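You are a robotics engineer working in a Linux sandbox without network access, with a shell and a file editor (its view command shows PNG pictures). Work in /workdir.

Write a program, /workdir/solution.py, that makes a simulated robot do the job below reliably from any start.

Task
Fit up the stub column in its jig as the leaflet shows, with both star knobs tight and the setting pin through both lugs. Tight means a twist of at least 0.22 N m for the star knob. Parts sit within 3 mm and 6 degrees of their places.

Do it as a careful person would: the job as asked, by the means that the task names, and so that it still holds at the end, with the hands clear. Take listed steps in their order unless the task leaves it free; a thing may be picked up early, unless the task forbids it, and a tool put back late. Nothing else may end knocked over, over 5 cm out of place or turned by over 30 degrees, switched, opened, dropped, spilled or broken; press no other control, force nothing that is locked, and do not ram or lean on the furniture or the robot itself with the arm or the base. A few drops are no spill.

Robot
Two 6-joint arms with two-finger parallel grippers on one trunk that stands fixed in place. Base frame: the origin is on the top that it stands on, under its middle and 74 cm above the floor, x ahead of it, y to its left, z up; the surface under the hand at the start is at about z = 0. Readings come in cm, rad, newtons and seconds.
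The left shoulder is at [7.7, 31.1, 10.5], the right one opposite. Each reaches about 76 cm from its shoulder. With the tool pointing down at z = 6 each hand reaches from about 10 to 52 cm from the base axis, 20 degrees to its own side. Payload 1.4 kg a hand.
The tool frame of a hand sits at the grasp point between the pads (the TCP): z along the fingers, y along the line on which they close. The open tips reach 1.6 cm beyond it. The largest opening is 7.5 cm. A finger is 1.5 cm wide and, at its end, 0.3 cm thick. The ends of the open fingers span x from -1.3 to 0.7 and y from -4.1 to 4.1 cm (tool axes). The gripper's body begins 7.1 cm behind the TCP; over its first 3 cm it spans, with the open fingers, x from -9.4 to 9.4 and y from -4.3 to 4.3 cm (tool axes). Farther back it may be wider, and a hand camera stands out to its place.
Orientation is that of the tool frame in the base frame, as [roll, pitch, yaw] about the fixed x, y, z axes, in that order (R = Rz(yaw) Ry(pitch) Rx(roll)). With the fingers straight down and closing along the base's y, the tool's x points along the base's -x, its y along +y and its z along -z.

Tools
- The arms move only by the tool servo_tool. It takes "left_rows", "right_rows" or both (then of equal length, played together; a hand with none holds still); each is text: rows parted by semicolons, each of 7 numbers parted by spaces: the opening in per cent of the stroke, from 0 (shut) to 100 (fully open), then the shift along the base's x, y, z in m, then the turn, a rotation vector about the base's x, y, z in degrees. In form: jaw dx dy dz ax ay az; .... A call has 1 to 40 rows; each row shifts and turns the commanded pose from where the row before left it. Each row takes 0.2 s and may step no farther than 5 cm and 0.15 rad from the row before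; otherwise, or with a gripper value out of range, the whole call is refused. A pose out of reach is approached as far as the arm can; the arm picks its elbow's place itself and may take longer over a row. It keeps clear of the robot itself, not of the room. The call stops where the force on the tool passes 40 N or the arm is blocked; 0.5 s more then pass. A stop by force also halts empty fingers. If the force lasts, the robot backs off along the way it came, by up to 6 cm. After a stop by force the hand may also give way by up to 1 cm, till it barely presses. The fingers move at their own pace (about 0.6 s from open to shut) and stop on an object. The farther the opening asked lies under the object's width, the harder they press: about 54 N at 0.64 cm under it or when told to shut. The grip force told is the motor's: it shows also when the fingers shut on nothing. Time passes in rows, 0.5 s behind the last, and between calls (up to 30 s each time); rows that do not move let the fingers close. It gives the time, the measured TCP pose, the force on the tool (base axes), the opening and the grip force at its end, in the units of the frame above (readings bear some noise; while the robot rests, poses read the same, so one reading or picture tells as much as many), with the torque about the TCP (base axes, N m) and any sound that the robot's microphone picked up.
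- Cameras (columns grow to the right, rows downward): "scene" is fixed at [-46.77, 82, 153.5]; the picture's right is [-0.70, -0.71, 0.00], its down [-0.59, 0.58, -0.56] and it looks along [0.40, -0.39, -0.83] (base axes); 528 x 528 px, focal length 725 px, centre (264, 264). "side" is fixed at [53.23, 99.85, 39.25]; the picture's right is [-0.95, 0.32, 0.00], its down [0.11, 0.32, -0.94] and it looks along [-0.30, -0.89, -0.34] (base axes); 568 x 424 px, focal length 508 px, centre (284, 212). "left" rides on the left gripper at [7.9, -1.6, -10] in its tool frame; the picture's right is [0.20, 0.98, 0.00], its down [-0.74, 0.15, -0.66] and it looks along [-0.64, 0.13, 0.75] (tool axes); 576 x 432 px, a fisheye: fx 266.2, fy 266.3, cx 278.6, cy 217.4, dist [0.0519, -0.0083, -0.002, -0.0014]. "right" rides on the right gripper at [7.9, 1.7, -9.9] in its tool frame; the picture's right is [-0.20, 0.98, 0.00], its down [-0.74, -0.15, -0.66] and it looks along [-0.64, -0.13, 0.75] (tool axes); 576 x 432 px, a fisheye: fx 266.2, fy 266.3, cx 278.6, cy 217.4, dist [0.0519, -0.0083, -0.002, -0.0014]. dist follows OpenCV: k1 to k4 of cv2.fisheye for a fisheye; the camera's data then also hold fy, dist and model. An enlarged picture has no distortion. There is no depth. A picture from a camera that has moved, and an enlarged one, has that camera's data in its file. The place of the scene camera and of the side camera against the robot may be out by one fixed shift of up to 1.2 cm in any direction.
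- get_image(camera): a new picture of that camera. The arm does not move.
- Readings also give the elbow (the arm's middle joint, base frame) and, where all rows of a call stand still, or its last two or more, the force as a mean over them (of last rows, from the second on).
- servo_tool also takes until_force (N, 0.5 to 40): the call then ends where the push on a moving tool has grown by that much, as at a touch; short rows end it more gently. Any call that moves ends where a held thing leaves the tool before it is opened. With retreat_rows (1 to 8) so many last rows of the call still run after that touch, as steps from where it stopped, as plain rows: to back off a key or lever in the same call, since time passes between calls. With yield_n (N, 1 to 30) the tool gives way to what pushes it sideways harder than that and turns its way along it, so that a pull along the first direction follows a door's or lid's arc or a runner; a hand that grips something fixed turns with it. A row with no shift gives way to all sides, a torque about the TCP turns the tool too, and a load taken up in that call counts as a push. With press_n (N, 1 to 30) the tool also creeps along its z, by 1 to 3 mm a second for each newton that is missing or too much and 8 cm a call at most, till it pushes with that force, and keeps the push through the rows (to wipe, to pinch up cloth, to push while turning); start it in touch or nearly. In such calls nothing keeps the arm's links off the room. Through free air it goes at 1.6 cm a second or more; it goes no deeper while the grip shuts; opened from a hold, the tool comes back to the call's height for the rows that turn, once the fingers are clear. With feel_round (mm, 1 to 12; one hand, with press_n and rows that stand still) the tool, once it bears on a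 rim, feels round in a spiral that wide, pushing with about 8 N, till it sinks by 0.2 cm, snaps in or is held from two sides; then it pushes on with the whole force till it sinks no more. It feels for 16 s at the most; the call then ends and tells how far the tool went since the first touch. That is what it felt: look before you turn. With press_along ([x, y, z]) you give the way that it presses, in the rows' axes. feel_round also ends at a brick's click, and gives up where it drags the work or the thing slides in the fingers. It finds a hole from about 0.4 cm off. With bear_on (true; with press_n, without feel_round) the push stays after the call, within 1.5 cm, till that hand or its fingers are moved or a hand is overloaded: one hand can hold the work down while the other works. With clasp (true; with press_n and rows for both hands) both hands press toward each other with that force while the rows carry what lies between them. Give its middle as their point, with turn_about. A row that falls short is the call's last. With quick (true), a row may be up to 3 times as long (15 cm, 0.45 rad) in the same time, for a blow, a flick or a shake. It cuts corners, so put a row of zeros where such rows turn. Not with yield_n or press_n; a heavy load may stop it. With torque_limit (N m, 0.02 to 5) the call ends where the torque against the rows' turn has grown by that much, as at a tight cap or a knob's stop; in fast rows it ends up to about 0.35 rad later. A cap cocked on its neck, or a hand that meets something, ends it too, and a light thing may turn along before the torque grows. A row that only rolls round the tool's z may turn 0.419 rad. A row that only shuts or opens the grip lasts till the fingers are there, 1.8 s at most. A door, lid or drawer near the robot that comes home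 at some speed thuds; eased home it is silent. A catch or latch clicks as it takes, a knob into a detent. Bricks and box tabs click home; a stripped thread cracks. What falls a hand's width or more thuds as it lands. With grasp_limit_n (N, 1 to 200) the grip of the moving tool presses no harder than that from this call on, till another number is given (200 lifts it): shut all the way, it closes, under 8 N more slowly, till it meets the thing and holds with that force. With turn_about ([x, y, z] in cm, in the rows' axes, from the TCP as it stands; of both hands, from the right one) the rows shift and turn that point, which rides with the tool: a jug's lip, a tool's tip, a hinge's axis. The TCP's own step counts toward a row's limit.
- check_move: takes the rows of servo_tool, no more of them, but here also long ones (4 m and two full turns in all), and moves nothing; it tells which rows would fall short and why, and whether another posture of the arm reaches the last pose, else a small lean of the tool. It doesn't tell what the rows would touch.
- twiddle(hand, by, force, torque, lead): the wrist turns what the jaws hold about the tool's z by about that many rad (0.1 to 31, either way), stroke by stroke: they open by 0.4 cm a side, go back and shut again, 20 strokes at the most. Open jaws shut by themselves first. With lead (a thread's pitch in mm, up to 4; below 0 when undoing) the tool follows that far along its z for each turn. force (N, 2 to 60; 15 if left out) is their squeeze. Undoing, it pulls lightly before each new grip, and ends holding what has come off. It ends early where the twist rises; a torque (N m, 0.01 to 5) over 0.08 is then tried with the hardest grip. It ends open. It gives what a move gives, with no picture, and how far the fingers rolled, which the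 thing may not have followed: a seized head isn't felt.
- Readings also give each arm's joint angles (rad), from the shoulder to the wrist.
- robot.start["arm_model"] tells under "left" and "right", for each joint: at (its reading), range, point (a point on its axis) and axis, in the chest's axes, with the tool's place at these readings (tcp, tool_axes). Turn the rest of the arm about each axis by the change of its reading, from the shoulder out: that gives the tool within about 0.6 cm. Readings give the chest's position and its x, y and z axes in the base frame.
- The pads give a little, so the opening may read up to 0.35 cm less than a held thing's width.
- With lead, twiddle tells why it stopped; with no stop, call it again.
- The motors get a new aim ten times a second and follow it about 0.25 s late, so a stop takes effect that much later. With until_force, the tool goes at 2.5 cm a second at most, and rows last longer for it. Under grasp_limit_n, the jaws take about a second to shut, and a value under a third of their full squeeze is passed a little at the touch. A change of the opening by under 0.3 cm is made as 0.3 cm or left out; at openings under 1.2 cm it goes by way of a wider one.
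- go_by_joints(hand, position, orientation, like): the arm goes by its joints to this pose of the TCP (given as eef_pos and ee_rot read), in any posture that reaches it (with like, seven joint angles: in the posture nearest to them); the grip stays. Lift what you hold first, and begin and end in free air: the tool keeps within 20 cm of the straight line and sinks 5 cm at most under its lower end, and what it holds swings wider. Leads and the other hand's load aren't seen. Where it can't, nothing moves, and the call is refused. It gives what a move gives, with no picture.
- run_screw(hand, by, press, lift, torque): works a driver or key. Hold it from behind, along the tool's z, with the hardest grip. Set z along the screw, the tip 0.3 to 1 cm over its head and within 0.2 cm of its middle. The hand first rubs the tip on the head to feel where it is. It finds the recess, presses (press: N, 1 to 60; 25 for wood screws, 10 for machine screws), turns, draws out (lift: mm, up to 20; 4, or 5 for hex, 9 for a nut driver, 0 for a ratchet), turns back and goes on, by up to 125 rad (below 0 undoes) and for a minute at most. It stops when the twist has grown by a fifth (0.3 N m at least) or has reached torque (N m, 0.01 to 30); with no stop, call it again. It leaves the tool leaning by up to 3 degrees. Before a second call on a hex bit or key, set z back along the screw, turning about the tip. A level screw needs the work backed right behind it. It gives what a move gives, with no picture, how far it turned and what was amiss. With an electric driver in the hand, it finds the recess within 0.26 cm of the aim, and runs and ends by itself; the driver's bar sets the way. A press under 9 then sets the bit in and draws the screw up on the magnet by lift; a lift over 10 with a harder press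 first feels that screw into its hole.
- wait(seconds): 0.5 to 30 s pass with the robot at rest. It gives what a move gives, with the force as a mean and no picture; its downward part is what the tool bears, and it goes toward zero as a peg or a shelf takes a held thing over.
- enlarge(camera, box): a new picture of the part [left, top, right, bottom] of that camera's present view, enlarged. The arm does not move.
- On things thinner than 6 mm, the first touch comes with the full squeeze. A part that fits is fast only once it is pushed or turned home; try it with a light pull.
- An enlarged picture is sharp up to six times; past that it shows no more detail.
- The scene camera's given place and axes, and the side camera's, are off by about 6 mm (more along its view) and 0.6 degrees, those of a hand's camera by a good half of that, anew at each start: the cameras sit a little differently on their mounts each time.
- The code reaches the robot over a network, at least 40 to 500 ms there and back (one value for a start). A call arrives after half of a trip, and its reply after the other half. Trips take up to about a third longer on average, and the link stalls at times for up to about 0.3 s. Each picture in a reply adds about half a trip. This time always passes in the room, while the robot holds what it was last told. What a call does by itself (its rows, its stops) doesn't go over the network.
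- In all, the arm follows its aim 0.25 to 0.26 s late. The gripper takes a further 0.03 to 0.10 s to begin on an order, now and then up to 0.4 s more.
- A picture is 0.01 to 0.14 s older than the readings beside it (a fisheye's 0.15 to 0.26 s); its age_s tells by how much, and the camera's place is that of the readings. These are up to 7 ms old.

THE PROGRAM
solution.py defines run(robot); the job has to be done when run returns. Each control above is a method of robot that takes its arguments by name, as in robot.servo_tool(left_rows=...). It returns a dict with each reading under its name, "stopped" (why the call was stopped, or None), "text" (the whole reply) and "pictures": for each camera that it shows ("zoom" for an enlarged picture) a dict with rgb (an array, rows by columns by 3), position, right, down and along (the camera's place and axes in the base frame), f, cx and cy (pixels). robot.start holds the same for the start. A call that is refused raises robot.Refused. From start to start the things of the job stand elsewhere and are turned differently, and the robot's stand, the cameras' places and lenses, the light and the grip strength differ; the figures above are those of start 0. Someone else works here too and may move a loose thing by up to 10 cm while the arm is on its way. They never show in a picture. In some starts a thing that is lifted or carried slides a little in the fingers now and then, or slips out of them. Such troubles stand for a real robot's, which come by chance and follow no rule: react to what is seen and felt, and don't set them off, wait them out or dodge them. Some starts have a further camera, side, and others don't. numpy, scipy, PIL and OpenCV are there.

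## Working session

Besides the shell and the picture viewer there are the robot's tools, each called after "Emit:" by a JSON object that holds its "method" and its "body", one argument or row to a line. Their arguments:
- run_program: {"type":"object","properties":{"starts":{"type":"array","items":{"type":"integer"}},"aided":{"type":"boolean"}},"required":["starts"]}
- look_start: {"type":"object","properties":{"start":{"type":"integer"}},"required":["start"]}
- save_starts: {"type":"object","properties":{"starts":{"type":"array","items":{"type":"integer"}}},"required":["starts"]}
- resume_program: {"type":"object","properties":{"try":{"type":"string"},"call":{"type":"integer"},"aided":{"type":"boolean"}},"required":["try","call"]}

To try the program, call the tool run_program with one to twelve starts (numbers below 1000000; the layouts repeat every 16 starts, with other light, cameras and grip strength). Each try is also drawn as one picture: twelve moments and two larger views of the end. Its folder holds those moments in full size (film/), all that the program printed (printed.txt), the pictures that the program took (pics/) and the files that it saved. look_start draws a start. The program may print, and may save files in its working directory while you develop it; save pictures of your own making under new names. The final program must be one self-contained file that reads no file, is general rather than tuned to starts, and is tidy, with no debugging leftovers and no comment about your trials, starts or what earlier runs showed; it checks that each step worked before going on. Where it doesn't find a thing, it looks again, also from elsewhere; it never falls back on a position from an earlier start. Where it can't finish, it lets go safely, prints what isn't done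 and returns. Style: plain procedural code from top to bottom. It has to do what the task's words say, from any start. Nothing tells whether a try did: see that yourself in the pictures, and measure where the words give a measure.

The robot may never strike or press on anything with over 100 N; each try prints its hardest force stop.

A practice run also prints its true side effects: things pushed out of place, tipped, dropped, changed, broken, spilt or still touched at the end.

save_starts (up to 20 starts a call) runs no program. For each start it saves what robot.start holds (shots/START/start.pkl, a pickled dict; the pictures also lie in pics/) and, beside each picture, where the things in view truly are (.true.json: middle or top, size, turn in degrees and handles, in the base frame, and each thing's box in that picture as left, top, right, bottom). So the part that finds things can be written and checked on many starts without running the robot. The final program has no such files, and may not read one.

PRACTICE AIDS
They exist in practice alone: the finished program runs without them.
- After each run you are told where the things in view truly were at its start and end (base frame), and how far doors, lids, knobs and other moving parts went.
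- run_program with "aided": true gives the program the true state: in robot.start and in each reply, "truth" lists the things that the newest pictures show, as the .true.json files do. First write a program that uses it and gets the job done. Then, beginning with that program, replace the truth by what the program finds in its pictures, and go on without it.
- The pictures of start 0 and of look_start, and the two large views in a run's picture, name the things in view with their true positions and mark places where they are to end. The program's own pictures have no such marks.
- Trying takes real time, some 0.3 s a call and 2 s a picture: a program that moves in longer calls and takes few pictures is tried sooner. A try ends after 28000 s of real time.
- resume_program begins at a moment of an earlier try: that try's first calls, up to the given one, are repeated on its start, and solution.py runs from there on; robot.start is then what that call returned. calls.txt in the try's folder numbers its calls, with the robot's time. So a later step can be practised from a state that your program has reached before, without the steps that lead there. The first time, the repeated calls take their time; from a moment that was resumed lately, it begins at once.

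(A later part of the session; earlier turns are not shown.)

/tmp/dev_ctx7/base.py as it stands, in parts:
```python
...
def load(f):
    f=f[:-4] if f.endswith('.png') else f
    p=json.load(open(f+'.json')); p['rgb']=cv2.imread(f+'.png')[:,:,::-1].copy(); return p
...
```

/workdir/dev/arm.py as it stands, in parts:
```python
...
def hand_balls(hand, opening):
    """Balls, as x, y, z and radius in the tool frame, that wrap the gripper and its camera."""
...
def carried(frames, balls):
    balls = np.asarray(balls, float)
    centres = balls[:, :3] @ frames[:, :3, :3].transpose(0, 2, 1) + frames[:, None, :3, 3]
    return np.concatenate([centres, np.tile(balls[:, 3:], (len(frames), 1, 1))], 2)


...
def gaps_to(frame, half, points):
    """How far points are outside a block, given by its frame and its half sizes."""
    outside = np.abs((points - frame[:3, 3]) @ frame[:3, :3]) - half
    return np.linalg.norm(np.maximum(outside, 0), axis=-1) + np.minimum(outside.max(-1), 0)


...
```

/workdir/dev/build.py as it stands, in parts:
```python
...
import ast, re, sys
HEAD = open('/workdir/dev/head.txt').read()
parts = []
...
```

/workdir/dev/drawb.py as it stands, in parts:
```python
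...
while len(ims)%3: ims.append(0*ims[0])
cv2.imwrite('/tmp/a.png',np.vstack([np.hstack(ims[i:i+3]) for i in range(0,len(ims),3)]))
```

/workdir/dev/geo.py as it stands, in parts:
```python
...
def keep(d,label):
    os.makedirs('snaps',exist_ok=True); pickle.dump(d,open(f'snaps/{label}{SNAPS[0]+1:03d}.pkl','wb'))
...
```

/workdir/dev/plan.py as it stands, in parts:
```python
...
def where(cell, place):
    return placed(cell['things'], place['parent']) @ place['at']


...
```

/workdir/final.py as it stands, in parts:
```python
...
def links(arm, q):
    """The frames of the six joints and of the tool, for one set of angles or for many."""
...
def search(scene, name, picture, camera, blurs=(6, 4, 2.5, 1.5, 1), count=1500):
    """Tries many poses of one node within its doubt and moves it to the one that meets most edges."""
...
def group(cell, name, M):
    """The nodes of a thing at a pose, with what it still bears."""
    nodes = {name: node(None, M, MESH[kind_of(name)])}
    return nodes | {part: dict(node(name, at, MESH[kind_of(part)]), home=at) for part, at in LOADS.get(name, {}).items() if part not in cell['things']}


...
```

```bash
cd /workdir; sed -n 330,700p dev/handle.py
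```

```text
def hunt(cell, name, lost_at):
    """Searches the bench for a thing, outward from where it was lost."""
    cell['things'].pop(name, None)
    size = np.linalg.norm(np.sort(np.ptp(MESH[kind_of(name)]['edges'][:, 0], axis=0))[1:])
    tops = [frame[2, 3] + half[2] for frame, half in obstacles(cell) if gaps_to(frame, half, np.r_[lost_at[:2], frame[2, 3]]) < 1]
    tried, spots = [], [np.r_[lost_at[:2], top] for top in tops if 9 < top < lost_at[2]][-1:]
    cell['unseen'] = [block(*lost_at[:2], 30, 30, 0, 9 if name == 'post' else 6)]
    for dx, dy in ((0, 0), (-8, 0), (4, 15), (4, -15), (14, 0), (-12, 20), (-12, -20), (0, 35), (0, -35), (20, 25), (20, -25), (0, 0)):
        scene = look_round(cell, (lost_at[0] + dx, lost_at[1] + dy, 0), 30)
        if scene:
            spots += strange_spots(cell, scene, kind_of(name), size, lost_at + (dx, dy, 0))
        while spots:
            spot = spots.pop(0)
            if sum(np.linalg.norm(spot - before) < 3 for before in tried) < 2:
                tried.append(spot)
                if recognise(cell, name, spot, size):
                    cell['unseen'] = []
                    return
    raise Trouble(f'the {name} was not found')


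def find_tray(cell, tray):
    """Finds a tray that has been moved, with what it bears."""
    things = cell['things']
    x, y, _ = things[tray]['at'][:3, 3]
    for part in [part for part in things if tray in lineage(things, part)]:
        del things[part]
    cell['unseen'], first = [block(x, y, 30, 30, 0, 9)], len(cell['views'])
    for dx, dy in ((0, 0), (-10, 0), (5, 14), (5, -14), (14, 0), (-12, 18), (-12, -18)):
        if view(cell, (x + dx, y + dy, 0), 32) and locate(cell, tray, cell['views'][first:]):
            cell['unseen'] = []
            return
    raise Trouble(f'the {tray} was not found')


def seek(cell, name, places):
    """Finds a thing that is not in a hand: at one of these stations, on a tray that has been moved, or anywhere round about."""
    things = cell['things']
    lost_at = corners_of(things, name).mean(0)
    for place in places:
        put(things, name, place['parent'], home_of(place), place['parent'])
        if np.linalg.norm(corners_of(things, name).mean(0) - lost_at) < 9:
            if inspect(cell, name) > 0.47:
                return
            if place['parent'] in LOADS and inspect(cell, place['parent'], {name: UNSEATED}) < 0.35:
                find_tray(cell, place['parent'])
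                if name in things and inspect(cell, name) > 0.47:
                    return
    hunt(cell, name, lost_at)


# ---------------------------------------------------------------- picking up

def hover(cell, hand, tools):
    """Goes through free air to the first of these poses that the arm takes with ease, or else to the last."""
    balls, blocks = load_balls(cell, hand), obstacles(cell, hand)
    choices = [joints_for(cell[hand], tool) for tool in tools]
    easy = (q for q in choices if leeway(cell[hand], q) > 0.05 and clearance(cell, hand, q, balls, blocks)[0] > 0.9)
    travel(cell, hand, next(easy, choices[-1]))


def reach_for(cell, name, hand, g, way, unsure=None, place=None):
    """Brings the open fingers round a thing, or round the place where it should be, by sight."""
    things = cell['things']
    place = place or things[name]

    def tool(out):
        return where(cell, place) @ way['alike'] @ g['tool'] @ out

    def seen(rough):
        found = look(cell, hand, name, corners_of(things, name), unsure, rough)
        if found is not None and found < 0.38:
            raise Trouble(f'the {name} is not where it was')

    if place['parent'] != other(hand):
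        park(cell, other(hand))
    cell[hand]['jaw'] = g['opening']
    hover(cell, hand, [shift(z=more) @ tool(way['exit']) for more in (2.5, 1.2, 0)])
    seen(True)
    if miss(cell, hand, tool(way['exit']))[1] > 25 or not ways_at(cell, name, place, {0: (hand, dict(g, slack=0.15))}, [way['alike']]):
        raise Trouble(f'the {name} cannot be taken that way')
    for out, within in ((way['exit'], 0.2), (np.eye(4), 0.12)):
        for tries in range(4):
            far, turned = miss(cell, hand, tool(out))
            note('  miss', far, turned)
            if far < within * (1 + tries / 2) and turned < 1.5 + tries / 2:
                break
            if far > 2 and tries > 1:
                raise Trouble(f'the {hand} hand does not get to the {name}')
            settle(cell, hand, tool(out), within)
            seen(False)
        else:
            if miss(cell, hand, tool(out))[0] > 0.5:
                raise Trouble(f'the {hand} hand does not get to the {name}')


def grasp(cell, name, hand, g, way):
    """Shuts the fingers on a thing and sees how it lies between them."""
    things = cell['things']
    width = open_to(cell, hand, 0)
    note('  shut', width)
    if abs(width - g['width']) > 0.3:
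        raise Trouble(f'the {name} was not gripped')
    things[name].update(at=things[name]['at'] @ way['alike'], home=None, grip=g)
    look(cell, hand, name, corners_of(things, name), {name: doubt(0.05, 0.1, 0.02, 1, 0.5, 1.5)})
    off = to_twist(inverse(things[hand]['at']) @ placed(things, name) @ g['tool'])
    note('  gripped', off * (1, 1, 1, 57.3, 57.3, 57.3))
    put(things, name, hand, from_twist(off * (1, 0, 1, 0, 1, 0)) @ inverse(g['tool']))


def pick(cell, name, plan):
    """Takes a thing by the planned grip and lifts it clear."""
    things, hand, g = cell['things'], plan['hand'], plan['grip']
    note('PICK', name, hand, 'lean', g['lean'], 'cost', plan['cost'], 't', cell['now']['time'])
    place = dict(things[name])
    reach_for(cell, name, hand, g, plan['from'])
    grasp(cell, name, hand, g, plan['from'])
    clear = lifted(kind_of(name), place, placed(things, name), 0.5)
    if name != 'pin' or place['parent'] != 'head':
        rise(cell, hand, 1.2, 5)
    for _ in range(3):
        settle(cell, hand, clear @ inverse(things[name]['at']), 0.5, tries=2)
        look_at_load(cell, name)
        if placed(things, name)[2, 3] > clear[2, 3] - 0.6:
            break


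def hand_over(cell, name, goal):
    """Passes a held thing to the other hand, which takes it by a grip that suits the goal."""
    giver, held = present_hold(cell, name)
    q, g, way = choose_meeting(cell, name, goal)
    travel(cell, giver, q)
    look_at_load(cell, name)
    reach_for(cell, name, other(giver), g, way)
    grasp(cell, name, other(giver), g, way)
    open_to(cell, giver, held['opening'])
    glide(cell, giver, tool_now(cell, giver) @ shift(z=-APART), 0.7)
    park(cell, giver)
    look_at_load(cell, name)


# ---------------------------------------------------------------- setting down
# For each kind: how far over its place it first meets something, how it is tilted to go in, and what is looked at.

MEETS = {'sole': 1.7, 'strap': 2.0, 'knob': 1.05, 'post': 0.6, 'gusset': 0.56, 'head': 0.6, 'lug': 0.56}
TILTS = {'post': (0.0, 2.5, 2.5, 1.5, 1.5), 'gusset': (-0.56, 0.9, 0.3, 4, 3), 'head': (0.0, 2.5, 1.0, 3, 2), 'lug': (-0.56, 1.1, 0.3, 4, 3)}
SIGHT = {'sole': (5.5, 5.5, 2.5), 'strap': (3.5, 1.5, 3), 'knob': (2.2, 2.2, 3.5), 'post': (5, 5, 3), 'gusset': (3, 2.5, 4),
         'head': (4.7, 2.8, 1.5), 'lug': (3, 2.5, 4), 'pin': (5, 2.5, 2)}


def goal_of(cell, plan):
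    return where(cell, plan['place']) @ plan['to']['alike']


def off_goal(cell, name, plan):
    """The twist from the planned pose to the held thing."""
    return to_twist(inverse(goal_of(cell, plan)) @ placed(cell['things'], name))


def holding_at(cell, name, plan, M):
    """The tool pose that holds the thing at M from its planned pose."""
    return goal_of(cell, plan) @ M @ inverse(cell['things'][name]['at'])


def look_at_place(cell, name, plan, rough=False):
    """Looks at the held thing and at the place that it goes to."""
    if not still_held(cell, name):
        raise Trouble(f'the {name} slipped out')
    x, y, z = SIGHT[kind_of(name)]
    points = apply(goal_of(cell, plan), list(itertools.product((-x, x), (-y, y), (-0.5, z))))
    base = plan['place']['parent']
    for afresh in (rough, True):
        found = look(cell, plan['hand'], base or name, None if rough and base else points, rough=afresh)
        if found is None or found > 0.3:
            return
    raise Trouble(f'the {base or name} was not seen')


def carry(cell, name, plan):
    """Takes the held thing through free air to just short of its place; where the post will hide it, it is looked at first."""
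    M, back = goal_of(cell, plan), inverse(cell['things'][name]['at'])
    if kind_of(name) == 'gusset' and plan['place']['parent'] == 'sole' and back[0, 0] < 0:
        hover(cell, plan['hand'], [M @ shift(1.5, y, z) @ back for z in (6.5, 5) for y in (6, -6, 4.5, -4.5)] + [lifted('gusset', plan['place'], M) @ back])
        look_at_load(cell, name)
        back = inverse(cell['things'][name]['at'])
    hover(cell, plan['hand'], [lifted(kind_of(name), plan['place'], M, more) @ back for more in (2, 1, 0)])
    look_at_place(cell, name, plan, rough=True)
    look_at_load(cell, name)
    ways = ways_at(cell, name, plan['place'], {0: present_hold(cell, name)}, [plan['to']['alike']])
    if not ways:
        raise Trouble(f'the {name} has shifted too far in the fingers')
    plan['to'] = ways[0]


def line_up(cell, name, plan, M, within, point=(0, 0, 0)):
    """Brings the held thing, by sight, to M from its planned pose."""
    hand, things = plan['hand'], cell['things']
    for _ in range(4):
        settle(cell, hand, holding_at(cell, name, plan, M), 0.7 * within, apply(things[name]['at'], point))
        look_at_place(cell, name, plan)
        far, turned = miss(cell, hand, holding_at(cell, name, plan, M), apply(things[name]['at'], point))
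        note('  lined', far, turned, off_goal(cell, name, plan) * (1, 1, 1, 57.3, 57.3, 57.3))
        if far < within and turned < 0.9:
            return
        if far > 1.2:
            break
    if far > within + 0.45:
        raise Trouble(f'something holds the {name} up')


def tilted(key, level):
    return shift(*key[:3]) @ shift(z=level) @ turn('xy', key[3:]) @ shift(z=-level)


def lead(cell, name, plan, keys, level=0.0):
    """Leads the held thing through poses, each x, y, z, roll and pitch about a point at that level."""
    keys = np.array(keys, float)
    path = np.vstack([np.linspace(a, b, 4 + int(2 * np.abs(b - a)[:3].max()), endpoint=False) for a, b in zip(keys, keys[1:])] + [keys[-1]])
    return sweep(cell, plan['hand'], [holding_at(cell, name, plan, tilted(key, level)) for key in path])


def seat(cell, name, plan, attempt):
    """One try at setting the held thing into its place. A close fit goes in tilted: its lowest corner is set
    inside the hole and drawn into the hole's corner, and the thing is righted as it sinks."""
    kind, hand = kind_of(name), plan['hand']
    meets = MEETS[kind]
    if kind in TILTS:
        level, length, width, roll, pitch = TILTS[kind]
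        a, b = 1 if kind == 'gusset' else (-1) ** (attempt // 2), (-1) ** attempt
        x, y, dip = -0.1 * a, -0.13 * b, length * sine(pitch) + width * sine(roll)
        keys = [(x, y, meets + dip + 0.25, -roll * b, pitch * a), (x, y, meets + dip - 0.3, -roll * b, pitch * a),
                (0.45 * a, 0.5 * b, meets + dip - 0.5, -roll * b, pitch * a), (0.05 * a, 0.05 * b, -0.3, 0, 0)]
    else:
        level, keys = 0.0, [(0, 0, meets + 0.3, 0, 0), (0, 0, -0.3, 0, 0)]
    if attempt:
        look_at_load(cell, name)
    line_up(cell, name, plan, tilted(keys[0], level), 0.12, (0, 0, level))
    lead(cell, name, plan, keys, level)
    note('  seat', attempt, off_goal(cell, name, plan) * (1, 1, 1, 57.3, 57.3, 57.3), cell['now'][hand + '_wrist_force'])
    depth = 0.3
    if off_goal(cell, name, plan)[2] > 0.15:
        depth = 0.7
        stir = [(0.35 * a, 0.35 * b, -0.6, b, -a) for a, b in ((1, 0), (0, 1), (-1, 0), (0, -1))]
        lead(cell, name, plan, [(0, 0, -0.3, 0, 0)] + stir + [(0, 0, -0.7, 0, 0)], level)
    look_at_place(cell, name, plan)
    seated = off_goal(cell, name, plan)[2] < 0.4 * min(meets, 1)
    note('  seat seen', off_goal(cell, name, plan) * (1, 1, 1, 57.3, 57.3, 57.3))
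    rise(cell, hand, depth - 0.15 if seated else depth + meets + 0.5)
    return seated


def lower(cell, hand, most):
    """Lowers a hand by small steps till something stops it; tells whether something did."""
    heights = [tool_now(cell, hand)[2, 3]]
    rise(cell, hand, -0.3)
    for _ in np.arange(0, most, 0.3):
        rise(cell, hand, -0.3)
        heights.append(tool_now(cell, hand)[2, 3])
        note('  stand', heights[0] - heights[-1])
        if len(heights) > 3 and heights[-3] - heights[-1] < 0.2:
            rise(cell, hand, 0.25)
            return True
    return False


def drag(cell, name, plan):
    """Presses the shut fingertips on a thing, draws it along and finds it again."""
    hand = plan['hand']
    note('DRAG', name, hand, plan['grip']['lean'], plan['drag'], plan['cost'])
    reach_for(cell, name, hand, plan['grip'], plan['from'])
    lower(cell, hand, 2)
    rise(cell, hand, -0.7)
    glide(cell, hand, pose(plan['drag']) @ tool_now(cell, hand), 0.5)
    note('  dragged', tool_now(cell, hand)[:3, 3], cell['now'][hand + '_wrist_force'])
    rise(cell, hand, 4.5, 6)
    hunt(cell, name, corners_of(cell['things'], name).mean(0) + plan['drag'])


def stand(cell, name, plan):
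    """Sets the held thing on the bare bench."""
    line_up(cell, name, plan, shift(z=2 if name == 'sole' else 1.2), 0.25)
    if not lower(cell, plan['hand'], 4):
        raise Trouble(f'the {name} did not meet the bench')


def let_go(cell, name, plan, short=np.eye(4)):
    """Opens the fingers, draws them away and makes sure that the thing is seen in its place."""
    things, hand, place = cell['things'], plan['hand'], plan['place']
    at = place['at'] @ plan['to']['alike'] @ short
    away = placed(things, place['parent']) @ at @ inverse(things[name]['at']) @ plan['to']['exit']
    at = at @ inverse(plan['to']['alike'])
    open_to(cell, hand, plan['grip']['opening'])
    put(things, name, place['parent'], at, place['parent'] and 'strokes' not in place)
    glide(cell, hand, away, 0.7)
    slack = np.inf if not place['parent'] else 2.5 if 'strokes' in place or name == 'pin' else 1
    found = look(cell, hand, name, corners_of(things, name), {name: UNSEATED}, rough=not place['parent'])
    for again in (True, False):
        off = to_twist(inverse(at) @ things[name]['at'])
        note('IN PLACE', name, found, off * (1, 1, 1, 57.3, 57.3, 57.3))
        if (found or 0) > 0.45 and np.linalg.norm(off / (0.35, 0.35, 0.25, 0.07, 0.07, 0.07)) < slack:
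            return
        if again:
            found = inspect(cell, name)
    raise Trouble(f'the {name} is not in its place')


# ---------------------------------------------------------------- the knobs

ON_STUD = doubt(0.03, 0.03, 0.15, 0.3, 0.3, 6)


def twist(cell, hand, axis, degrees, **options):
    """Turns the tool clockwise, as seen from above, about an upright axis through this point."""
    tool, about = tool_now(cell, hand), pose(axis)
    return sweep(cell, hand, [about @ turn('z', -a) @ inverse(about) @ tool for a in degrees * eased(int(abs(degrees) / 5) + 3)], **options)


def start_thread(cell, name, plan):
    """Sets the knob on its stud and turns it under a light push until a pull no longer lifts it."""
    hand, axis, stroke = plan['hand'], goal_of(cell, plan)[:3, 3], plan['to']['stroke']
    for _ in range(6):
        line_up(cell, name, plan, shift(z=MEETS['knob'] + 0.3), 0.1)
        rise(cell, hand, -1.1)
        twist(cell, hand, axis, stroke)
        low = tool_now(cell, hand)[2, 3]
        rise(cell, hand, 1.5)
        note('  thread', off_goal(cell, name, plan), tool_now(cell, hand)[2, 3] - low)
        if tool_now(cell, hand)[2, 3] - low < 0.27 and off_goal(cell, name, plan)[2] < 1.2:
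            rise(cell, hand, -0.8)
            plan['to']['alike'] = plan['to']['alike'] @ turn('z', -stroke)
            return
        rise(cell, hand, 0.8)
        twist(cell, hand, axis, -stroke)
    raise Trouble(f'the {name} did not take its thread')


def tighten(cell, hand, axis):
    """Turns on by small steps until the twist is about twice the one asked; tells whether it got there."""
    for _ in range(8):
        twist(cell, hand, axis, 3)
        note('  torque', cell['now'][hand + '_moment'][2], yaw_of(tool_now(cell, hand)))
        if cell['now'][hand + '_moment'][2] > 0.52:
            twist(cell, hand, axis, -1.5)
            return True
    return False


def run_down(cell, name, goal, hand, g, way):
    """Runs a knob down its stud stroke by stroke and tightens it."""
    things, start = cell['things'], where(cell, goal) @ way['alike']
    axis, g = start[:3, 3], dict(g, opening=STROKE)

    def new_grip():
        """Takes the knob's first pair of hollows after the stroke's start; gives how far after it they lie."""
        knob = placed(things, name)
        late = (yaw_of(start) - yaw_of(knob) + 12) % 60 - 12
        put(things, name, 'jig', inverse(placed(things, 'jig')) @ flat(*axis[:2], knob[2, 3], yaw_of(start) - late), False)
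        return max(late, 0)

    late = new_grip()
    reach_for(cell, name, hand, g, dict(way, alike=np.eye(4)), {name: ON_STUD})
    for _ in range(50):
        height = placed(things, name)[2, 3] - axis[2]
        open_to(cell, hand, 0)
        attach(things, name, hand)
        stopped = twist(cell, hand, axis, way['stroke'] - late, torque_limit=0.3)
        note('  stroke', way['stroke'] - late, height, cell['now'][hand + '_grip_width'], cell['now'][hand + '_moment'], stopped)
        tight = stopped and height < 0.3 and tighten(cell, hand, axis)
        away, yaw = tool_now(cell, hand) @ way['exit'], yaw_of(placed(things, name))
```

```bash
cd /workdir; sed -n 700,980p dev/handle.py
```

```text
        away, yaw = tool_now(cell, hand) @ way['exit'], yaw_of(placed(things, name))
        late = new_grip()
        open_to(cell, hand, STROKE)
        if tight:
            glide(cell, hand, away)
            return
        twist(cell, hand, axis, wrap(yaw - yaw_of(placed(things, name)) + 90) - 90)
        settle(cell, hand, placed(things, name) @ g['tool'], 0.3)
        if (look(cell, hand, name, unsure={name: ON_STUD}, rough=True) or 0) < 0.35:
            raise Trouble(f'the {name} is not seen on its stud')
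        settle(cell, hand, placed(things, name) @ g['tool'], 0.15)
    raise Trouble(f'the {name} does not come tight')


def screw_down(cell, name, goal):
    """Tightens a knob that sits on its thread, with the hand that does it best."""
    holds = holds_of(GRIPS['knob'])
    ways = ways_at(cell, name, dict(goal, strokes=(180, 120, 60)), holds)
    for k in 2 * sorted(ways, key=lambda k: ways[k]['cost'])[:2]:
        note('SCREW', name, holds[k][0], holds[k][1]['lean'], ways[k]['stroke'], ways[k]['cost'])
        try:
            run_down(cell, name, goal, *holds[k], ways[k])
            return
        except Trouble as trouble:
            note('TROUBLE', trouble)
            back_off(cell, holds[k][0])
            attach(cell['things'], name, 'jig')
    raise Trouble(f'the {name} is not tight')


# ---------------------------------------------------------------- the pin

ENTERED = -1.9
LUGS = ('lug 1', 'lug 2')
ASKEW = {'pin': doubt(0.5, 0.06, 0.06, 0, 1.5, 1.5), **{lug: doubt(0.04, 0.04, 0.05, 7, 0.5, 1) for lug in LUGS}}
PINCHES = [grip('lug', (0, 0, 3.55 + toe(a)), 0, a, 0.6, 0.9, abs(a - 20) / 30) for a in (-15, 0, 15, 30, 42, 52, 60, 68)]
PUSHES = [grip('pin', (-5.6, side * (0.7 * sine(a) - 0.3), -1.7), 90 * side, a, 0, 0, abs(a - 20) / 30)
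          for a in (-15, 0, 15, 30, 42, 52, 60, 68) for side in BOTH]


def thread_pin(cell, name, plan):
    """Leads the pin through the near lug and just into the far one; farther on, a lifted lug could lock on it.
    In the hole it is kept rather low, and steered only gently."""
    def holes():
        return [apply(inverse(goal_of(cell, plan)) @ placed(cell['things'], lug), (0, 0, 2.6)) for lug in LUGS]

    near = int(holes()[1][0] < 0)
    line_up(cell, name, plan, shift(-7.6, *holes()[near][1:]), 0.15, (4, 0, 0))
    for reach in np.linspace(-7.1, ENTERED, 10):
        aim = np.r_[reach, holes()[near][1:] - 0.1 * (reach > -5.5) * plan['to']['alike'][2, 1:3], 0, 0, 0]
        limit = np.array([9, 0.06, 0.06, 0.007, 0.007, 0.007]) * (1 if reach > -6 else 9)
        off = off_goal(cell, name, plan)
        glide(cell, plan['hand'], holding_at(cell, name, plan, from_twist(off + np.clip(aim - off, -limit, limit))), 0.3)
        look_at_place(cell, name, plan)
        note('  pin', reach, off_goal(cell, name, plan) * (1, 1, 1, 57.3, 57.3, 57.3), holes()[near])


def touch(cell, name, place, grips, alikes):
    """Brings the handier hand's fingers to a thing in the column, by one of these grips."""
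    holds = holds_of(grips)
    ways = ways_at(cell, name, place, holds, alikes)
    if not ways:
        raise Trouble(f'no hand gets to the {name}')
    k = min(ways, key=lambda k: ways[k]['cost'])
    note('TOUCH', name, holds[k][0], holds[k][1]['lean'], ways[k]['cost'])
    reach_for(cell, name, *holds[k], ways[k], ASKEW, place)
    return *holds[k], ways[k]


def right_lug(cell, name):
    """Stands a leaning lug up between the fingers, without gripping it."""
    place = GOALS['lug'][int(cell['things'][name]['at'][1, 3] > 0)]
    hand, g, way = touch(cell, name, place, PINCHES, ALIKE['lug'])
    open_to(cell, hand, 0.9)
    open_to(cell, hand, g['opening'])
    put(cell['things'], name, 'head', place['at'])
    glide(cell, hand, tool_now(cell, hand) @ way['exit'], 0.7)


def push_pin(cell):
    """Slides the pin toward the middle with the side of the shut fingers. The strokes are short and rising,
    as the lugs lock on a pin whose end is pressed down."""
    things, pin = cell['things'], cell['things']['pin']
    middle = GOALS['pin'][0]['at'] @ turn('z', 180 * (pin['at'][1, 3] > 0))
    short, slack = abs(pin['at'][1, 3]), 0.9
    hand, g, way = touch(cell, 'pin', station('head', middle @ shift(-short), endwise=1), PUSHES, [np.eye(4)])

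    def fingers(x, z):
        return placed(things, 'head') @ middle @ shift(x, 0, z) @ g['tool']

    for _ in range(5):
        step = min(short, 0.8)
        glide(cell, hand, fingers(step - short + slack, 1.1), 0.45)
        note('  finger', to_twist(inverse(placed(things, 'head') @ middle) @ tool_now(cell, hand) @ inverse(g['tool'])))
        glide(cell, hand, fingers(-short - 0.2, 1.1), 0.45)
        put(things, 'pin', 'head', middle @ shift(0.8 * step - short))
        look(cell, hand, 'pin', corners_of(things, 'pin'), ASKEW)
        gain = short + apply(inverse(middle), pin['at'][:3, 3])[0]
        short, slack = short - gain, min(slack + 0.7 * np.clip(step - gain, -0.3, 0.3), 1.15)
        note('  push', step, gain, short, slack, leans_of(things))
        put(things, 'pin', 'head', middle @ shift(-short))
        if short < 0.12 or max(leans_of(things).values()) > 3.5:
            break
        glide(cell, hand, fingers(-short, 0), 0.45)
        settle(cell, hand, fingers(-short, 0), 0.2, tries=3)
    glide(cell, hand, tool_now(cell, hand) @ way['exit'], 0.7)


def leans_of(things):
    return {lug: abs(np.degrees(things[lug]['at'][1, 2])) for lug in LUGS}


def true_up(cell):
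    """Sees to it that both lugs stand upright and that the pin is in the middle."""
    things = cell['things']
    for _ in range(14):
        found = inspect(cell, 'pin', ASKEW)
        leans = leans_of(things)
        note('TRUE', found, leans, things['pin']['at'][:3, 3])
        if found < 0.45:
            continue
        try:
            if max(leans.values()) > 3.5:
                right_lug(cell, max(leans, key=leans.get))
            elif abs(things['pin']['at'][1, 3]) > 0.16:
                push_pin(cell)
            else:
                return
        except Trouble as trouble:
            note('TROUBLE', trouble)
            for hand in SIDE:
                glide(cell, hand, shift(z=2.5) @ tool_now(cell, hand) @ shift(z=-2.5))
    raise Trouble('the pin is not seen in the middle of two upright lugs')


# ---------------------------------------------------------------- the job

def back_off(cell, hand):
    """Opens a hand and draws it up and back."""
    open_to(cell, hand, cell[hand]['jaw'] or cell['now'][hand + '_grip_width'] + 1.5)
    glide(cell, hand, shift(z=2.5) @ tool_now(cell, hand) @ shift(z=-2.5))


def set_aside(cell, name):
    """Takes whatever is in the fingers to the bare bench, within good reach, lowers it till it is borne and lets it go."""
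    things, hand = cell['things'], cell['things'][name]['parent']
    tool, foot = tool_now(cell, hand), cell[hand]['foot'][:2]
    spots = bare_spots(cell, name, 7, foot + 42 * unit(tool[:2, 3] - foot))
    with contextlib.suppress(Trouble):
        hover(cell, hand, [flat(*spot, 13, yaw) @ pose(rotation=tool[:3, :3]) for spot in spots for yaw in (0, -20, 20, -40, 40)] + [tool])
    lower(cell, hand, 30)
    put(things, name, None, placed(things, name), False)
    back_off(cell, hand)


def fetch(cell, name, plan):
    """Takes a far thing by its top, however it is turned, sets it down nearer and finds it again."""
    things, hand = cell['things'], plan['hand']
    note('FETCH', name, hand, plan['grip']['lean'], plan['cost'], apply(plan['grip']['tool'], (0, 0, 1.6)))
    reach_for(cell, name, hand, plan['grip'], plan['from'])
    if open_to(cell, hand, 0) < 4.5:
        raise Trouble(f'the {name} was not gripped')
    note('  fetched', cell['now'][hand + '_grip_width'])
    things[name]['grip'] = plan['grip']
    attach(things, name, hand)
    rise(cell, hand, 4, 10)
    note('  fetched', cell['now'][hand + '_grip_width'], tool_now(cell, hand)[:3, 3])
    set_aside(cell, name)
    hunt(cell, name, corners_of(things, name).mean(0))


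def recover(cell, name, plan, source):
    """Gets the hands clear after a mishap, and finds the thing again unless it is still well in the fingers."""
    things, failure = cell['things'], (name, plan['hand'], plan['grip']['lean'])
    cell['failures'].append(failure)
    holder, places = things[name]['parent'], [source]
    if holder not in SIDE:
        places = [dict(things[name])]
    elif cell['now'][holder + '_grip_width'] < 0.25:
        put(things, name, None, placed(things, name), False)
    elif 'place' in plan and np.linalg.norm(off_goal(cell, name, plan)[:3]) < 8:
        glide(cell, holder, lifted(kind_of(name), plan['place'], goal_of(cell, plan), 0.5) @ inverse(things[name]['at']), 0.7)
    for hand in SIDE:
        if hand != things[name]['parent'] and np.linalg.norm(tool_now(cell, hand)[:3, 3] - placed(things, name)[:3, 3]) < 16:
            back_off(cell, hand)
    if things[name]['parent'] in SIDE and (not still_held(cell, name) or cell['failures'].count(failure) % 3 == 0):
        set_aside(cell, name)
    if things[name]['parent'] not in SIDE:
        seek(cell, name, places)


def deliver(cell, name, plan):
    """Carries a held thing to the planned station and leaves it there."""
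    place = plan['place']
    carry(cell, name, plan)
    cell['plan'] = plan, name
    checkpoint(cell, 'carried ' + name)
    if place['parent'] is None:
        stand(cell, name, plan)
    elif 'strokes' in place:
        start_thread(cell, name, plan)
    elif name == 'pin':
        thread_pin(cell, name, plan)
    elif not any(seat(cell, name, plan, attempt) for attempt in range(5)):
        raise Trouble(f'the {name} did not go into its place')
    let_go(cell, name, plan, shift(ENTERED * (name == 'pin'), 0, 0.95 * ('strokes' in place)))
    note('DONE', name, 't', cell['now']['time'])


def bring(cell, name, goal, stops):
    """Gets a thing to its goal from wherever it is, and begins afresh after a mishap."""
    source = dict(cell['things'][name])
    for _ in range(16):
        plan = choose(cell, name, goal, stops) or choose_rescue(cell, name)
        if cell['things'][name]['parent'] not in SIDE:
            source = dict(cell['things'][name])
            plan = plan if plan.get('cost', np.inf) < 25 else choose_drag(cell, name) or choose_fetch(cell, name) or plan
        if not plan:
            raise Trouble(f'no hand can take the {name} as it lies')
        try:
            if 'drag' in plan:
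                drag(cell, name, plan)
            elif 'fetch' in plan:
                fetch(cell, name, plan)
            elif cell['things'][name]['parent'] not in SIDE:
                pick(cell, name, plan)
            if 'place' in plan:
                deliver(cell, name, plan)
            elif cell['things'][name]['parent'] in SIDE:
                hand_over(cell, name, goal)
            if plan.get('place') is goal:
                return
        except Trouble as trouble:
            if name not in cell['things']:
                raise
            note('TROUBLE', trouble, cell['now']['stopped'], cell['now']['text'][-300:] if cell['now']['stopped'] else '')
            cell['plan'] = plan, name, source
            checkpoint(cell, f"trouble {len(cell['failures'])}")
            recover(cell, name, plan, source)
    raise Trouble(f'the {name} could not be brought to its place')


def fit_up(cell):
    """Does the leaflet's steps in their order; among like parts, the hardest place comes first."""
    for kind, goals in GOALS.items():
        goals = [goal for k, goal in enumerate(goals) if (kind, k) not in cell['done'].values()]
        while goals:
            names = [name for name in cell['things'] if kind_of(name) == kind and name not in cell['done']]
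            if kind == 'post':
                seek(cell, 'post', [dict(cell['things']['post'])])
            costs = [{name: choose(cell, name, goal).get('cost', np.inf) for name in names} for goal in goals]
            k = int(np.argmax([min(cost.values()) for cost in costs]))
            goal, costs = goals.pop(k), costs[k]
            stops = goals if kind == 'gusset' else []
            if min(costs.values()) > 9:
                costs = {name: choose(cell, name, goal, stops).get('cost', np.inf) for name in names}
            name = min(costs, key=costs.get)
            bring(cell, name, goal, stops)
            if kind == 'knob':
                screw_down(cell, name, goal)
            cell['done'][name] = kind, [g is goal for g in GOALS[kind]].index(True)
            checkpoint(cell, name)
    true_up(cell)


def run(robot):
    cell = new_cell(robot)
    try:
        survey(cell)
        fit_up(cell)
        print('The column is fitted up, with both knobs tight and the pin through both lugs.')
    except (Trouble, ValueError, KeyError) as trouble:
        undone = [kind for kind, goals in GOALS.items() if sum(kind_of(name) == kind for name in cell['done']) < len(goals)]
        print(f"Stopped, as {trouble}. Not done: {', '.join(undone or ['centring the pin'])}.")
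        for name in [name for name, thing in cell['things'].items() if thing['parent'] in SIDE]:
            set_aside(cell, name)
    for hand in SIDE:
        with contextlib.suppress(Trouble):
            park(cell, hand)
```

```bash
cd /workdir; cat > /tmp/keep.py <<'E'
import sys,re,pickle; sys.path.insert(0,'/workdir/dev')
from handle import *
D=pickle.load(open('/workdir/runs/037_start215/keep.pkl','rb'))
import collections
c=collections.Counter(re.sub(r'[-\d.]+','#',t)[:0]+ (re.search(r'\(row \d+: ([^);]*)',t).group(1) if '(row' in t else t[:40]) for q,t in D)
print(c.most_common(6))
print(D[1][1][:600]); 
A=dict(DRAWN['left'],offsets=np.zeros(6)); cell={'left':A}
res=[]
for i,(qs,t) in enumerate(D):
    m=re.search(r'\(row (\d+): ([^);]*)',t)
    first=int(m.group(1))-11 if m else None
    res.append((i,first,m.group(2) if m else ''))
print(collections.Counter(('none' if f is None else 'transit' if f<=0 else 'line') for i,f,_ in res))
pickle.dump(res,open('/tmp/keepres.pkl','wb'))
E
python /tmp/keep.py
```

```text
[("the arm would meet the robot's body", 293), ('every row is in reach', 207)]
left hand would fall short: row 25, 26, 27, 28, 29, 30, 31 (row 25: the arm would meet the robot's body; short by 0.6 cm and 0.0 rad; no clear posture reaches the last pose from here)
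Counter({'line': 235, 'none': 207, 'transit': 58})
```

```bash
cd /workdir; cat > /tmp/keep2.py <<'E'
import sys,re,pickle; sys.path.insert(0,'/workdir/dev')
from handle import *
D=pickle.load(open('/workdir/runs/037_start215/keep.pkl','rb')); res=pickle.load(open('/tmp/keepres.pkl','rb'))
A=dict(DRAWN['left'],offsets=np.zeros(6)); cell={'left':A}
balls=hand_balls('left',3.75)
def parts(q):
    frames=links(A,np.atleast_2d(q)); limbs=np.concatenate([carried(frames[k], b) for k, b in ARM_BALLS.items()], 1); gripper=carried(frames[-1],balls)
    own = gripper[:, (balls[:, 3] > 0) & (balls[:, 3] < 3)][:, :, None] - limbs[:, None, :10] * (1, 1, 1, -1)
    o=(np.linalg.norm(own[..., :3], axis=3) - own[..., 3]).min((1, 2))+2
    ev=np.concatenate([limbs[:, 5:], gripper], 1)
    G=[(gaps_to(f,h,ev[...,:3])-ev[...,3]) for f,h in STAND]
    return np.c_[o,np.array([g.min(1) for g in G]).T], np.array([g.argmin(1) for g in G]).T
bad=[];ok=[]
for (qs,t),(i,f,_) in zip(D,res):
    P,W=parts(qs)
    if f is None: ok.append((i%3==2,P.min(0)))
    elif f>0:
        bad.append((i%3==2,P[f].min(),P[f].argmin(),W[f][max(P[f].argmin()-1,0)],i,f)); ok.append((i%3==2,P[:f].min(0)))
B=np.array(bad,float)
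np.set_printoptions(precision=2,suppress=True,linewidth=200)
for k in range(8):
    r=B[B[:,2]==k]
    if len(r): print('part',k,len(r),np.percentile(r[:,1],[0,10,50,75,90,100]))
print(len(balls), [ (k,len(v)) for k,v in ARM_BALLS.items()])
print(B[np.argsort(-B[:,1])][:40])
O=np.array([p for _,p in ok]); print(np.percentile(O,[0,2,10],axis=0))
E
python /tmp/keep2.py
```

```text
part 0 49 [-0.05  0.1   1.26  2.05  2.43  3.13]
part 1 30 [-2.94 -2.71 -0.83 -0.22  0.64  3.28]
part 2 10 [-2.96 -1.83 -1.08  0.35  2.08  3.15]
part 6 91 [-1.21 -0.3   1.23  1.69  2.3   4.47]
part 7 55 [-0.22  1.31  2.52  3.17  3.44  3.89]
165 [(1, 5), (2, 5), (3, 3)]
[[  0.     4.47   6.     7.   406.    17.  ]
 [  0.     3.89   7.   128.   442.     1.  ]
 [  0.     3.88   7.   106.    85.    16.  ]
 [  0.     3.77   7.    20.   289.    19.  ]
 [  0.     3.7    6.     7.    84.     6.  ]
 [  0.     3.67   6.     7.   352.    10.  ]
 [  0.     3.64   7.    44.     9.    15.  ]
 [  0.     3.54   6.     7.   432.    15.  ]
 [  0.     3.51   7.    82.   469.    18.  ]
 [  0.     3.46   7.    44.   217.     8.  ]
 [  0.     3.4    7.    80.    97.    20.  ]
 [  0.     3.35   7.    44.   297.    18.  ]
 [  0.     3.33   6.   172.   489.    15.  ]
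 [  0.     3.28   7.    20.   457.    12.  ]
 [  0.     3.28   1.   133.    78.     1.  ]
 [  0.     3.26   7.    80.   376.    15.  ]
 [  0.     3.23   7.    20.   472.    14.  ]
 [  0.     3.2    7.   133.   339.     2.  ]
 [  0.     3.19   7.    44.   361.    14.  ]
 [  0.     3.18   7.    45.   316.     6.  ]
 [  0.     3.16   7.   104.    72.    16.  ]
 [  0.     3.15   2.     6.    34.    14.  ]
 [  0.     3.13   0.     0.    42.    17.  ]
 [  1.     3.1    6.   163.   353.    10.  ]
 [  0.     3.05   6.    30.    25.    15.  ]
 [  0.     3.04   7.    80.   133.     9.  ]
 [  0.     3.03   7.    25.   396.    20.  ]
 [  0.     2.99   7.    44.   315.     8.  ]
 [  0.     2.92   7.   108.   349.     7.  ]
 [  0.     2.9    7.    82.    24.    15.  ]
 [  0.     2.81   6.   163.   106.    12.  ]
 [  0.     2.74   7.    50.   156.    17.  ]
 [  0.     2.66   6.   171.   291.     9.  ]
 [  0.     2.62   7.   109.    49.     9.  ]
 [  0.     2.59   7.   116.   451.    11.  ]
 [  0.     2.58   7.    80.   424.    10.  ]
 [  0.     2.57   7.    44.   306.    17.  ]
 [  0.     2.56   7.    44.   333.     9.  ]
 [  0.     2.54   0.   172.   240.    18.  ]
 [  1.     2.53   7.   172.   188.    17.  ]]
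[[ 0.26 -3.07 -2.49 -0.96  2.86  4.01 -0.62 -0.3 ]
 [ 0.57 -2.05 -1.33  1.89  7.7   7.93 -0.04  1.48]
 [ 1.07  0.25  1.13  4.72 14.74 13.24  0.89  2.65]]
```

```bash
cd /workdir; cat > /tmp/keep3.py <<'E'
import sys,re,pickle; sys.path.insert(0,'/workdir/dev')
from handle import *
from scipy.optimize import minimize, differential_evolution
D=pickle.load(open('/workdir/runs/037_start215/keep.pkl','rb')); res=pickle.load(open('/tmp/keepres.pkl','rb'))
A=dict(DRAWN['left'],offsets=np.zeros(6)); cell={'left':A}
balls=hand_balls('left',3.75)
Q=[];L=[]
for (qs,t),(i,f,_) in zip(D,res):
    if f is None: Q.append(qs[-1]);L.append(0)
    elif f>1: Q+= [qs[f],qs[f-1]];L+=[1,0]
Q=np.array(Q);L=np.array(L)
frames=links(A,Q); limbs=np.concatenate([carried(frames[k], b) for k, b in ARM_BALLS.items()], 1); gripper=carried(frames[-1],balls)
own = gripper[:, (balls[:, 3] > 0) & (balls[:, 3] < 3)][:, :, None] - limbs[:, None, :10] * (1, 1, 1, -1)
o=(np.linalg.norm(own[..., :3], axis=3) - own[..., 3]).min((1, 2))+2
ev=np.concatenate([limbs[:, 5:], gripper], 1)
pickle.dump((Q,L,o,ev,frames),open('/tmp/keepd.pkl','wb'))
import matplotlib; matplotlib.use('Agg'); import matplotlib.pyplot as plt
fig,ax=plt.subplots(2,3,figsize=(18,12))
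for col,(lo,hi) in enumerate(((-9,4),(4,9),(9,20))):
  for row,c,rng_ in ((0,(6,30),16),(1,(0,0),16)):
    a=ax[row,col]
    P=ev[L==0][:,8:].reshape(-1,4); P=P[(P[:,2]>lo)&(P[:,2]<hi)]
    d=P[:,:2]-c; n=np.linalg.norm(d,axis=1,keepdims=True); P2=P[:,:2]-d/n*P[:,3:]
    a.plot(P2[:,0],P2[:,1],'.',ms=1,c='g'); a.set_xlim(c[0]-rng_,c[0]+rng_); a.set_ylim(c[1]-rng_,c[1]+rng_); a.set_title(f'{lo}..{hi}'); a.grid()
plt.tight_layout(); plt.savefig('/tmp/a.png',dpi=60)
E
python /tmp/keep3.py
```

```text
Traceback (most recent call last):
  File "/tmp/keep3.py", line 17, in <module>
    import matplotlib; matplotlib.use('Agg'); import matplotlib.pyplot as plt
    ^^^^^^^^^^^^^^^^^
ModuleNotFoundError: No module named 'matplotlib'
```

View /tmp/a.png

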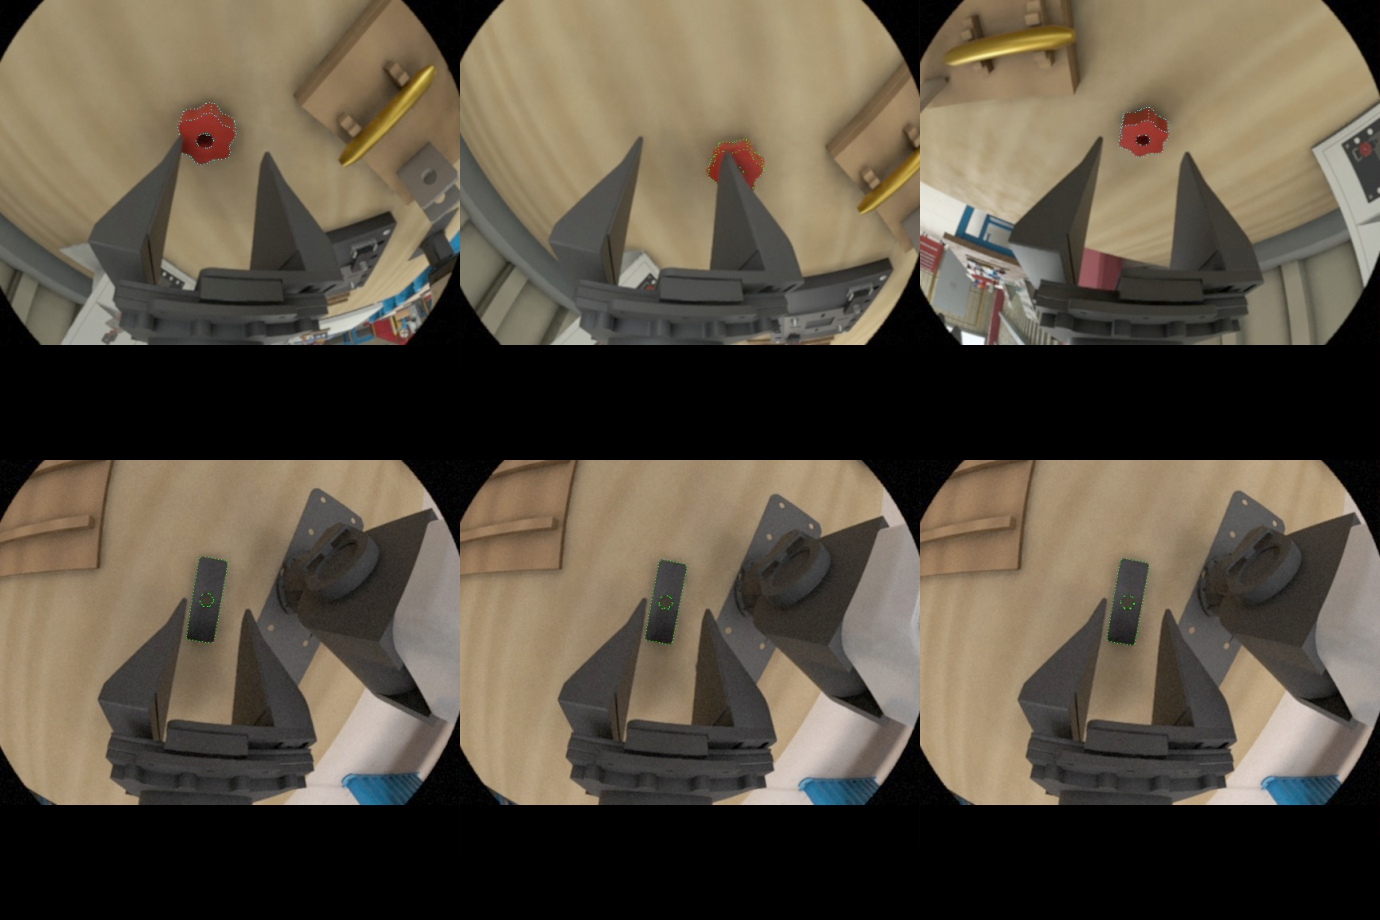

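```bash
cd /workdir; cat > /tmp/keep4.py <<'E'
import sys,re,pickle; sys.path.insert(0,'/workdir/dev')
from handle import *
from scipy.optimize import minimize, differential_evolution
Q,L,o,ev,frames=pickle.load(open('/tmp/keepd.pkl','rb'))
np.set_printoptions(precision=2,suppress=True,linewidth=200)
ev=ev.astype(np.float32)
def box(cx,cy,hx,hy,lo,hi,r,E=ev):
    out=np.abs(E[...,:3]-np.float32([cx,cy,(lo+hi)/2]))-np.float32([hx,hy,(hi-lo)/2])+np.float32(r)
    return (np.linalg.norm(np.maximum(out,0),axis=-1)+np.minimum(out.max(-1),0)-r-E[...,3]).min(1)
def gaps(p,rounded):
    return np.array([o-p[0], box(p[1],30,p[2],p[3],-20,p[4],rounded*min(p[2],p[3])*p[14]), box(p[5],30,p[6],p[7],-20,p[8],rounded*2), box(0,0,p[9],p[10],-20,p[11],rounded*2), box(-3,0,p[12],p[13],0,40,rounded*2)])
def loss(p,rounded):
    g=gaps(p,rounded).min(0)
    e=np.where(L==1,np.maximum(g,0)*1.5,np.maximum(-g,0))
    return np.sum(np.sqrt(e*e+.09)-.3)
for rounded in (0,1):
    p=np.array([1,6,5.5,5.5,14,5.5,6,12,3,5.5,5.5,9,4.5,4.5,.7])
    for it in range(2):
        r=minimize(loss,p,args=(rounded,),method='Powell',options=dict(maxfev=2500,xtol=.03,ftol=1e-3)); p=r.x
    G=gaps(p,rounded); g=G.min(0)
    print(rounded,r.fun,p); print(' refused',np.percentile(g[L==1],[50,80,90,95,100]),' ok',np.percentile(g[L==0],[0,5,10,20]))
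    for k in range(5): 
        s=G.argmin(0)==k
        if (s&(L==1)).any(): print('   ',k,(s&(L==1)).sum(),np.percentile(g[s&(L==1)],[0,10,50,90,100]))
E
time python /tmp/keep4.py
```

```text
0 98.50663325335893 [ 1.42  6.17  5.17  5.53 12.41  4.34  5.86 11.59  7.36  6.48  3.67  6.37  3.01  3.05  0.7 ]
 refused [-0.2   0.32  0.73  0.95  2.16]  ok [-3.39 -1.08 -0.78 -0.3 ]
    0 65 [-1.47 -1.19 -0.63  0.93  1.12]
    1 46 [-1.67 -1.41 -0.08  0.26  0.73]
    2 84 [-2.31 -1.32 -0.15  0.41  1.13]
    3 27 [-1.98 -1.17 -0.21  0.62  2.16]
    4 9 [-1.14 -0.94 -0.07  1.19  1.29]
1 113.82868190285726 [ 1.68  3.63  5.88  8.42 19.98  5.58  5.31 11.88  7.59  5.77  3.51  9.48  3.03  3.51  2.7 ]
 refused [-0.22  0.43  0.64  0.73  1.76]  ok [-2.69 -1.14 -0.86 -0.45]
    0 104 [-1.73 -1.39 -0.52  0.66  0.86]
    2 91 [-2.54 -1.56 -0.23  0.51  1.02]
    3 31 [-3.21 -2.63 -0.09  0.61  1.03]
    4 5 [-0.72 -0.52  0.02  1.1   1.76]
real	1m4.203s
user	1m4.333s
sys	0m0.032s
```

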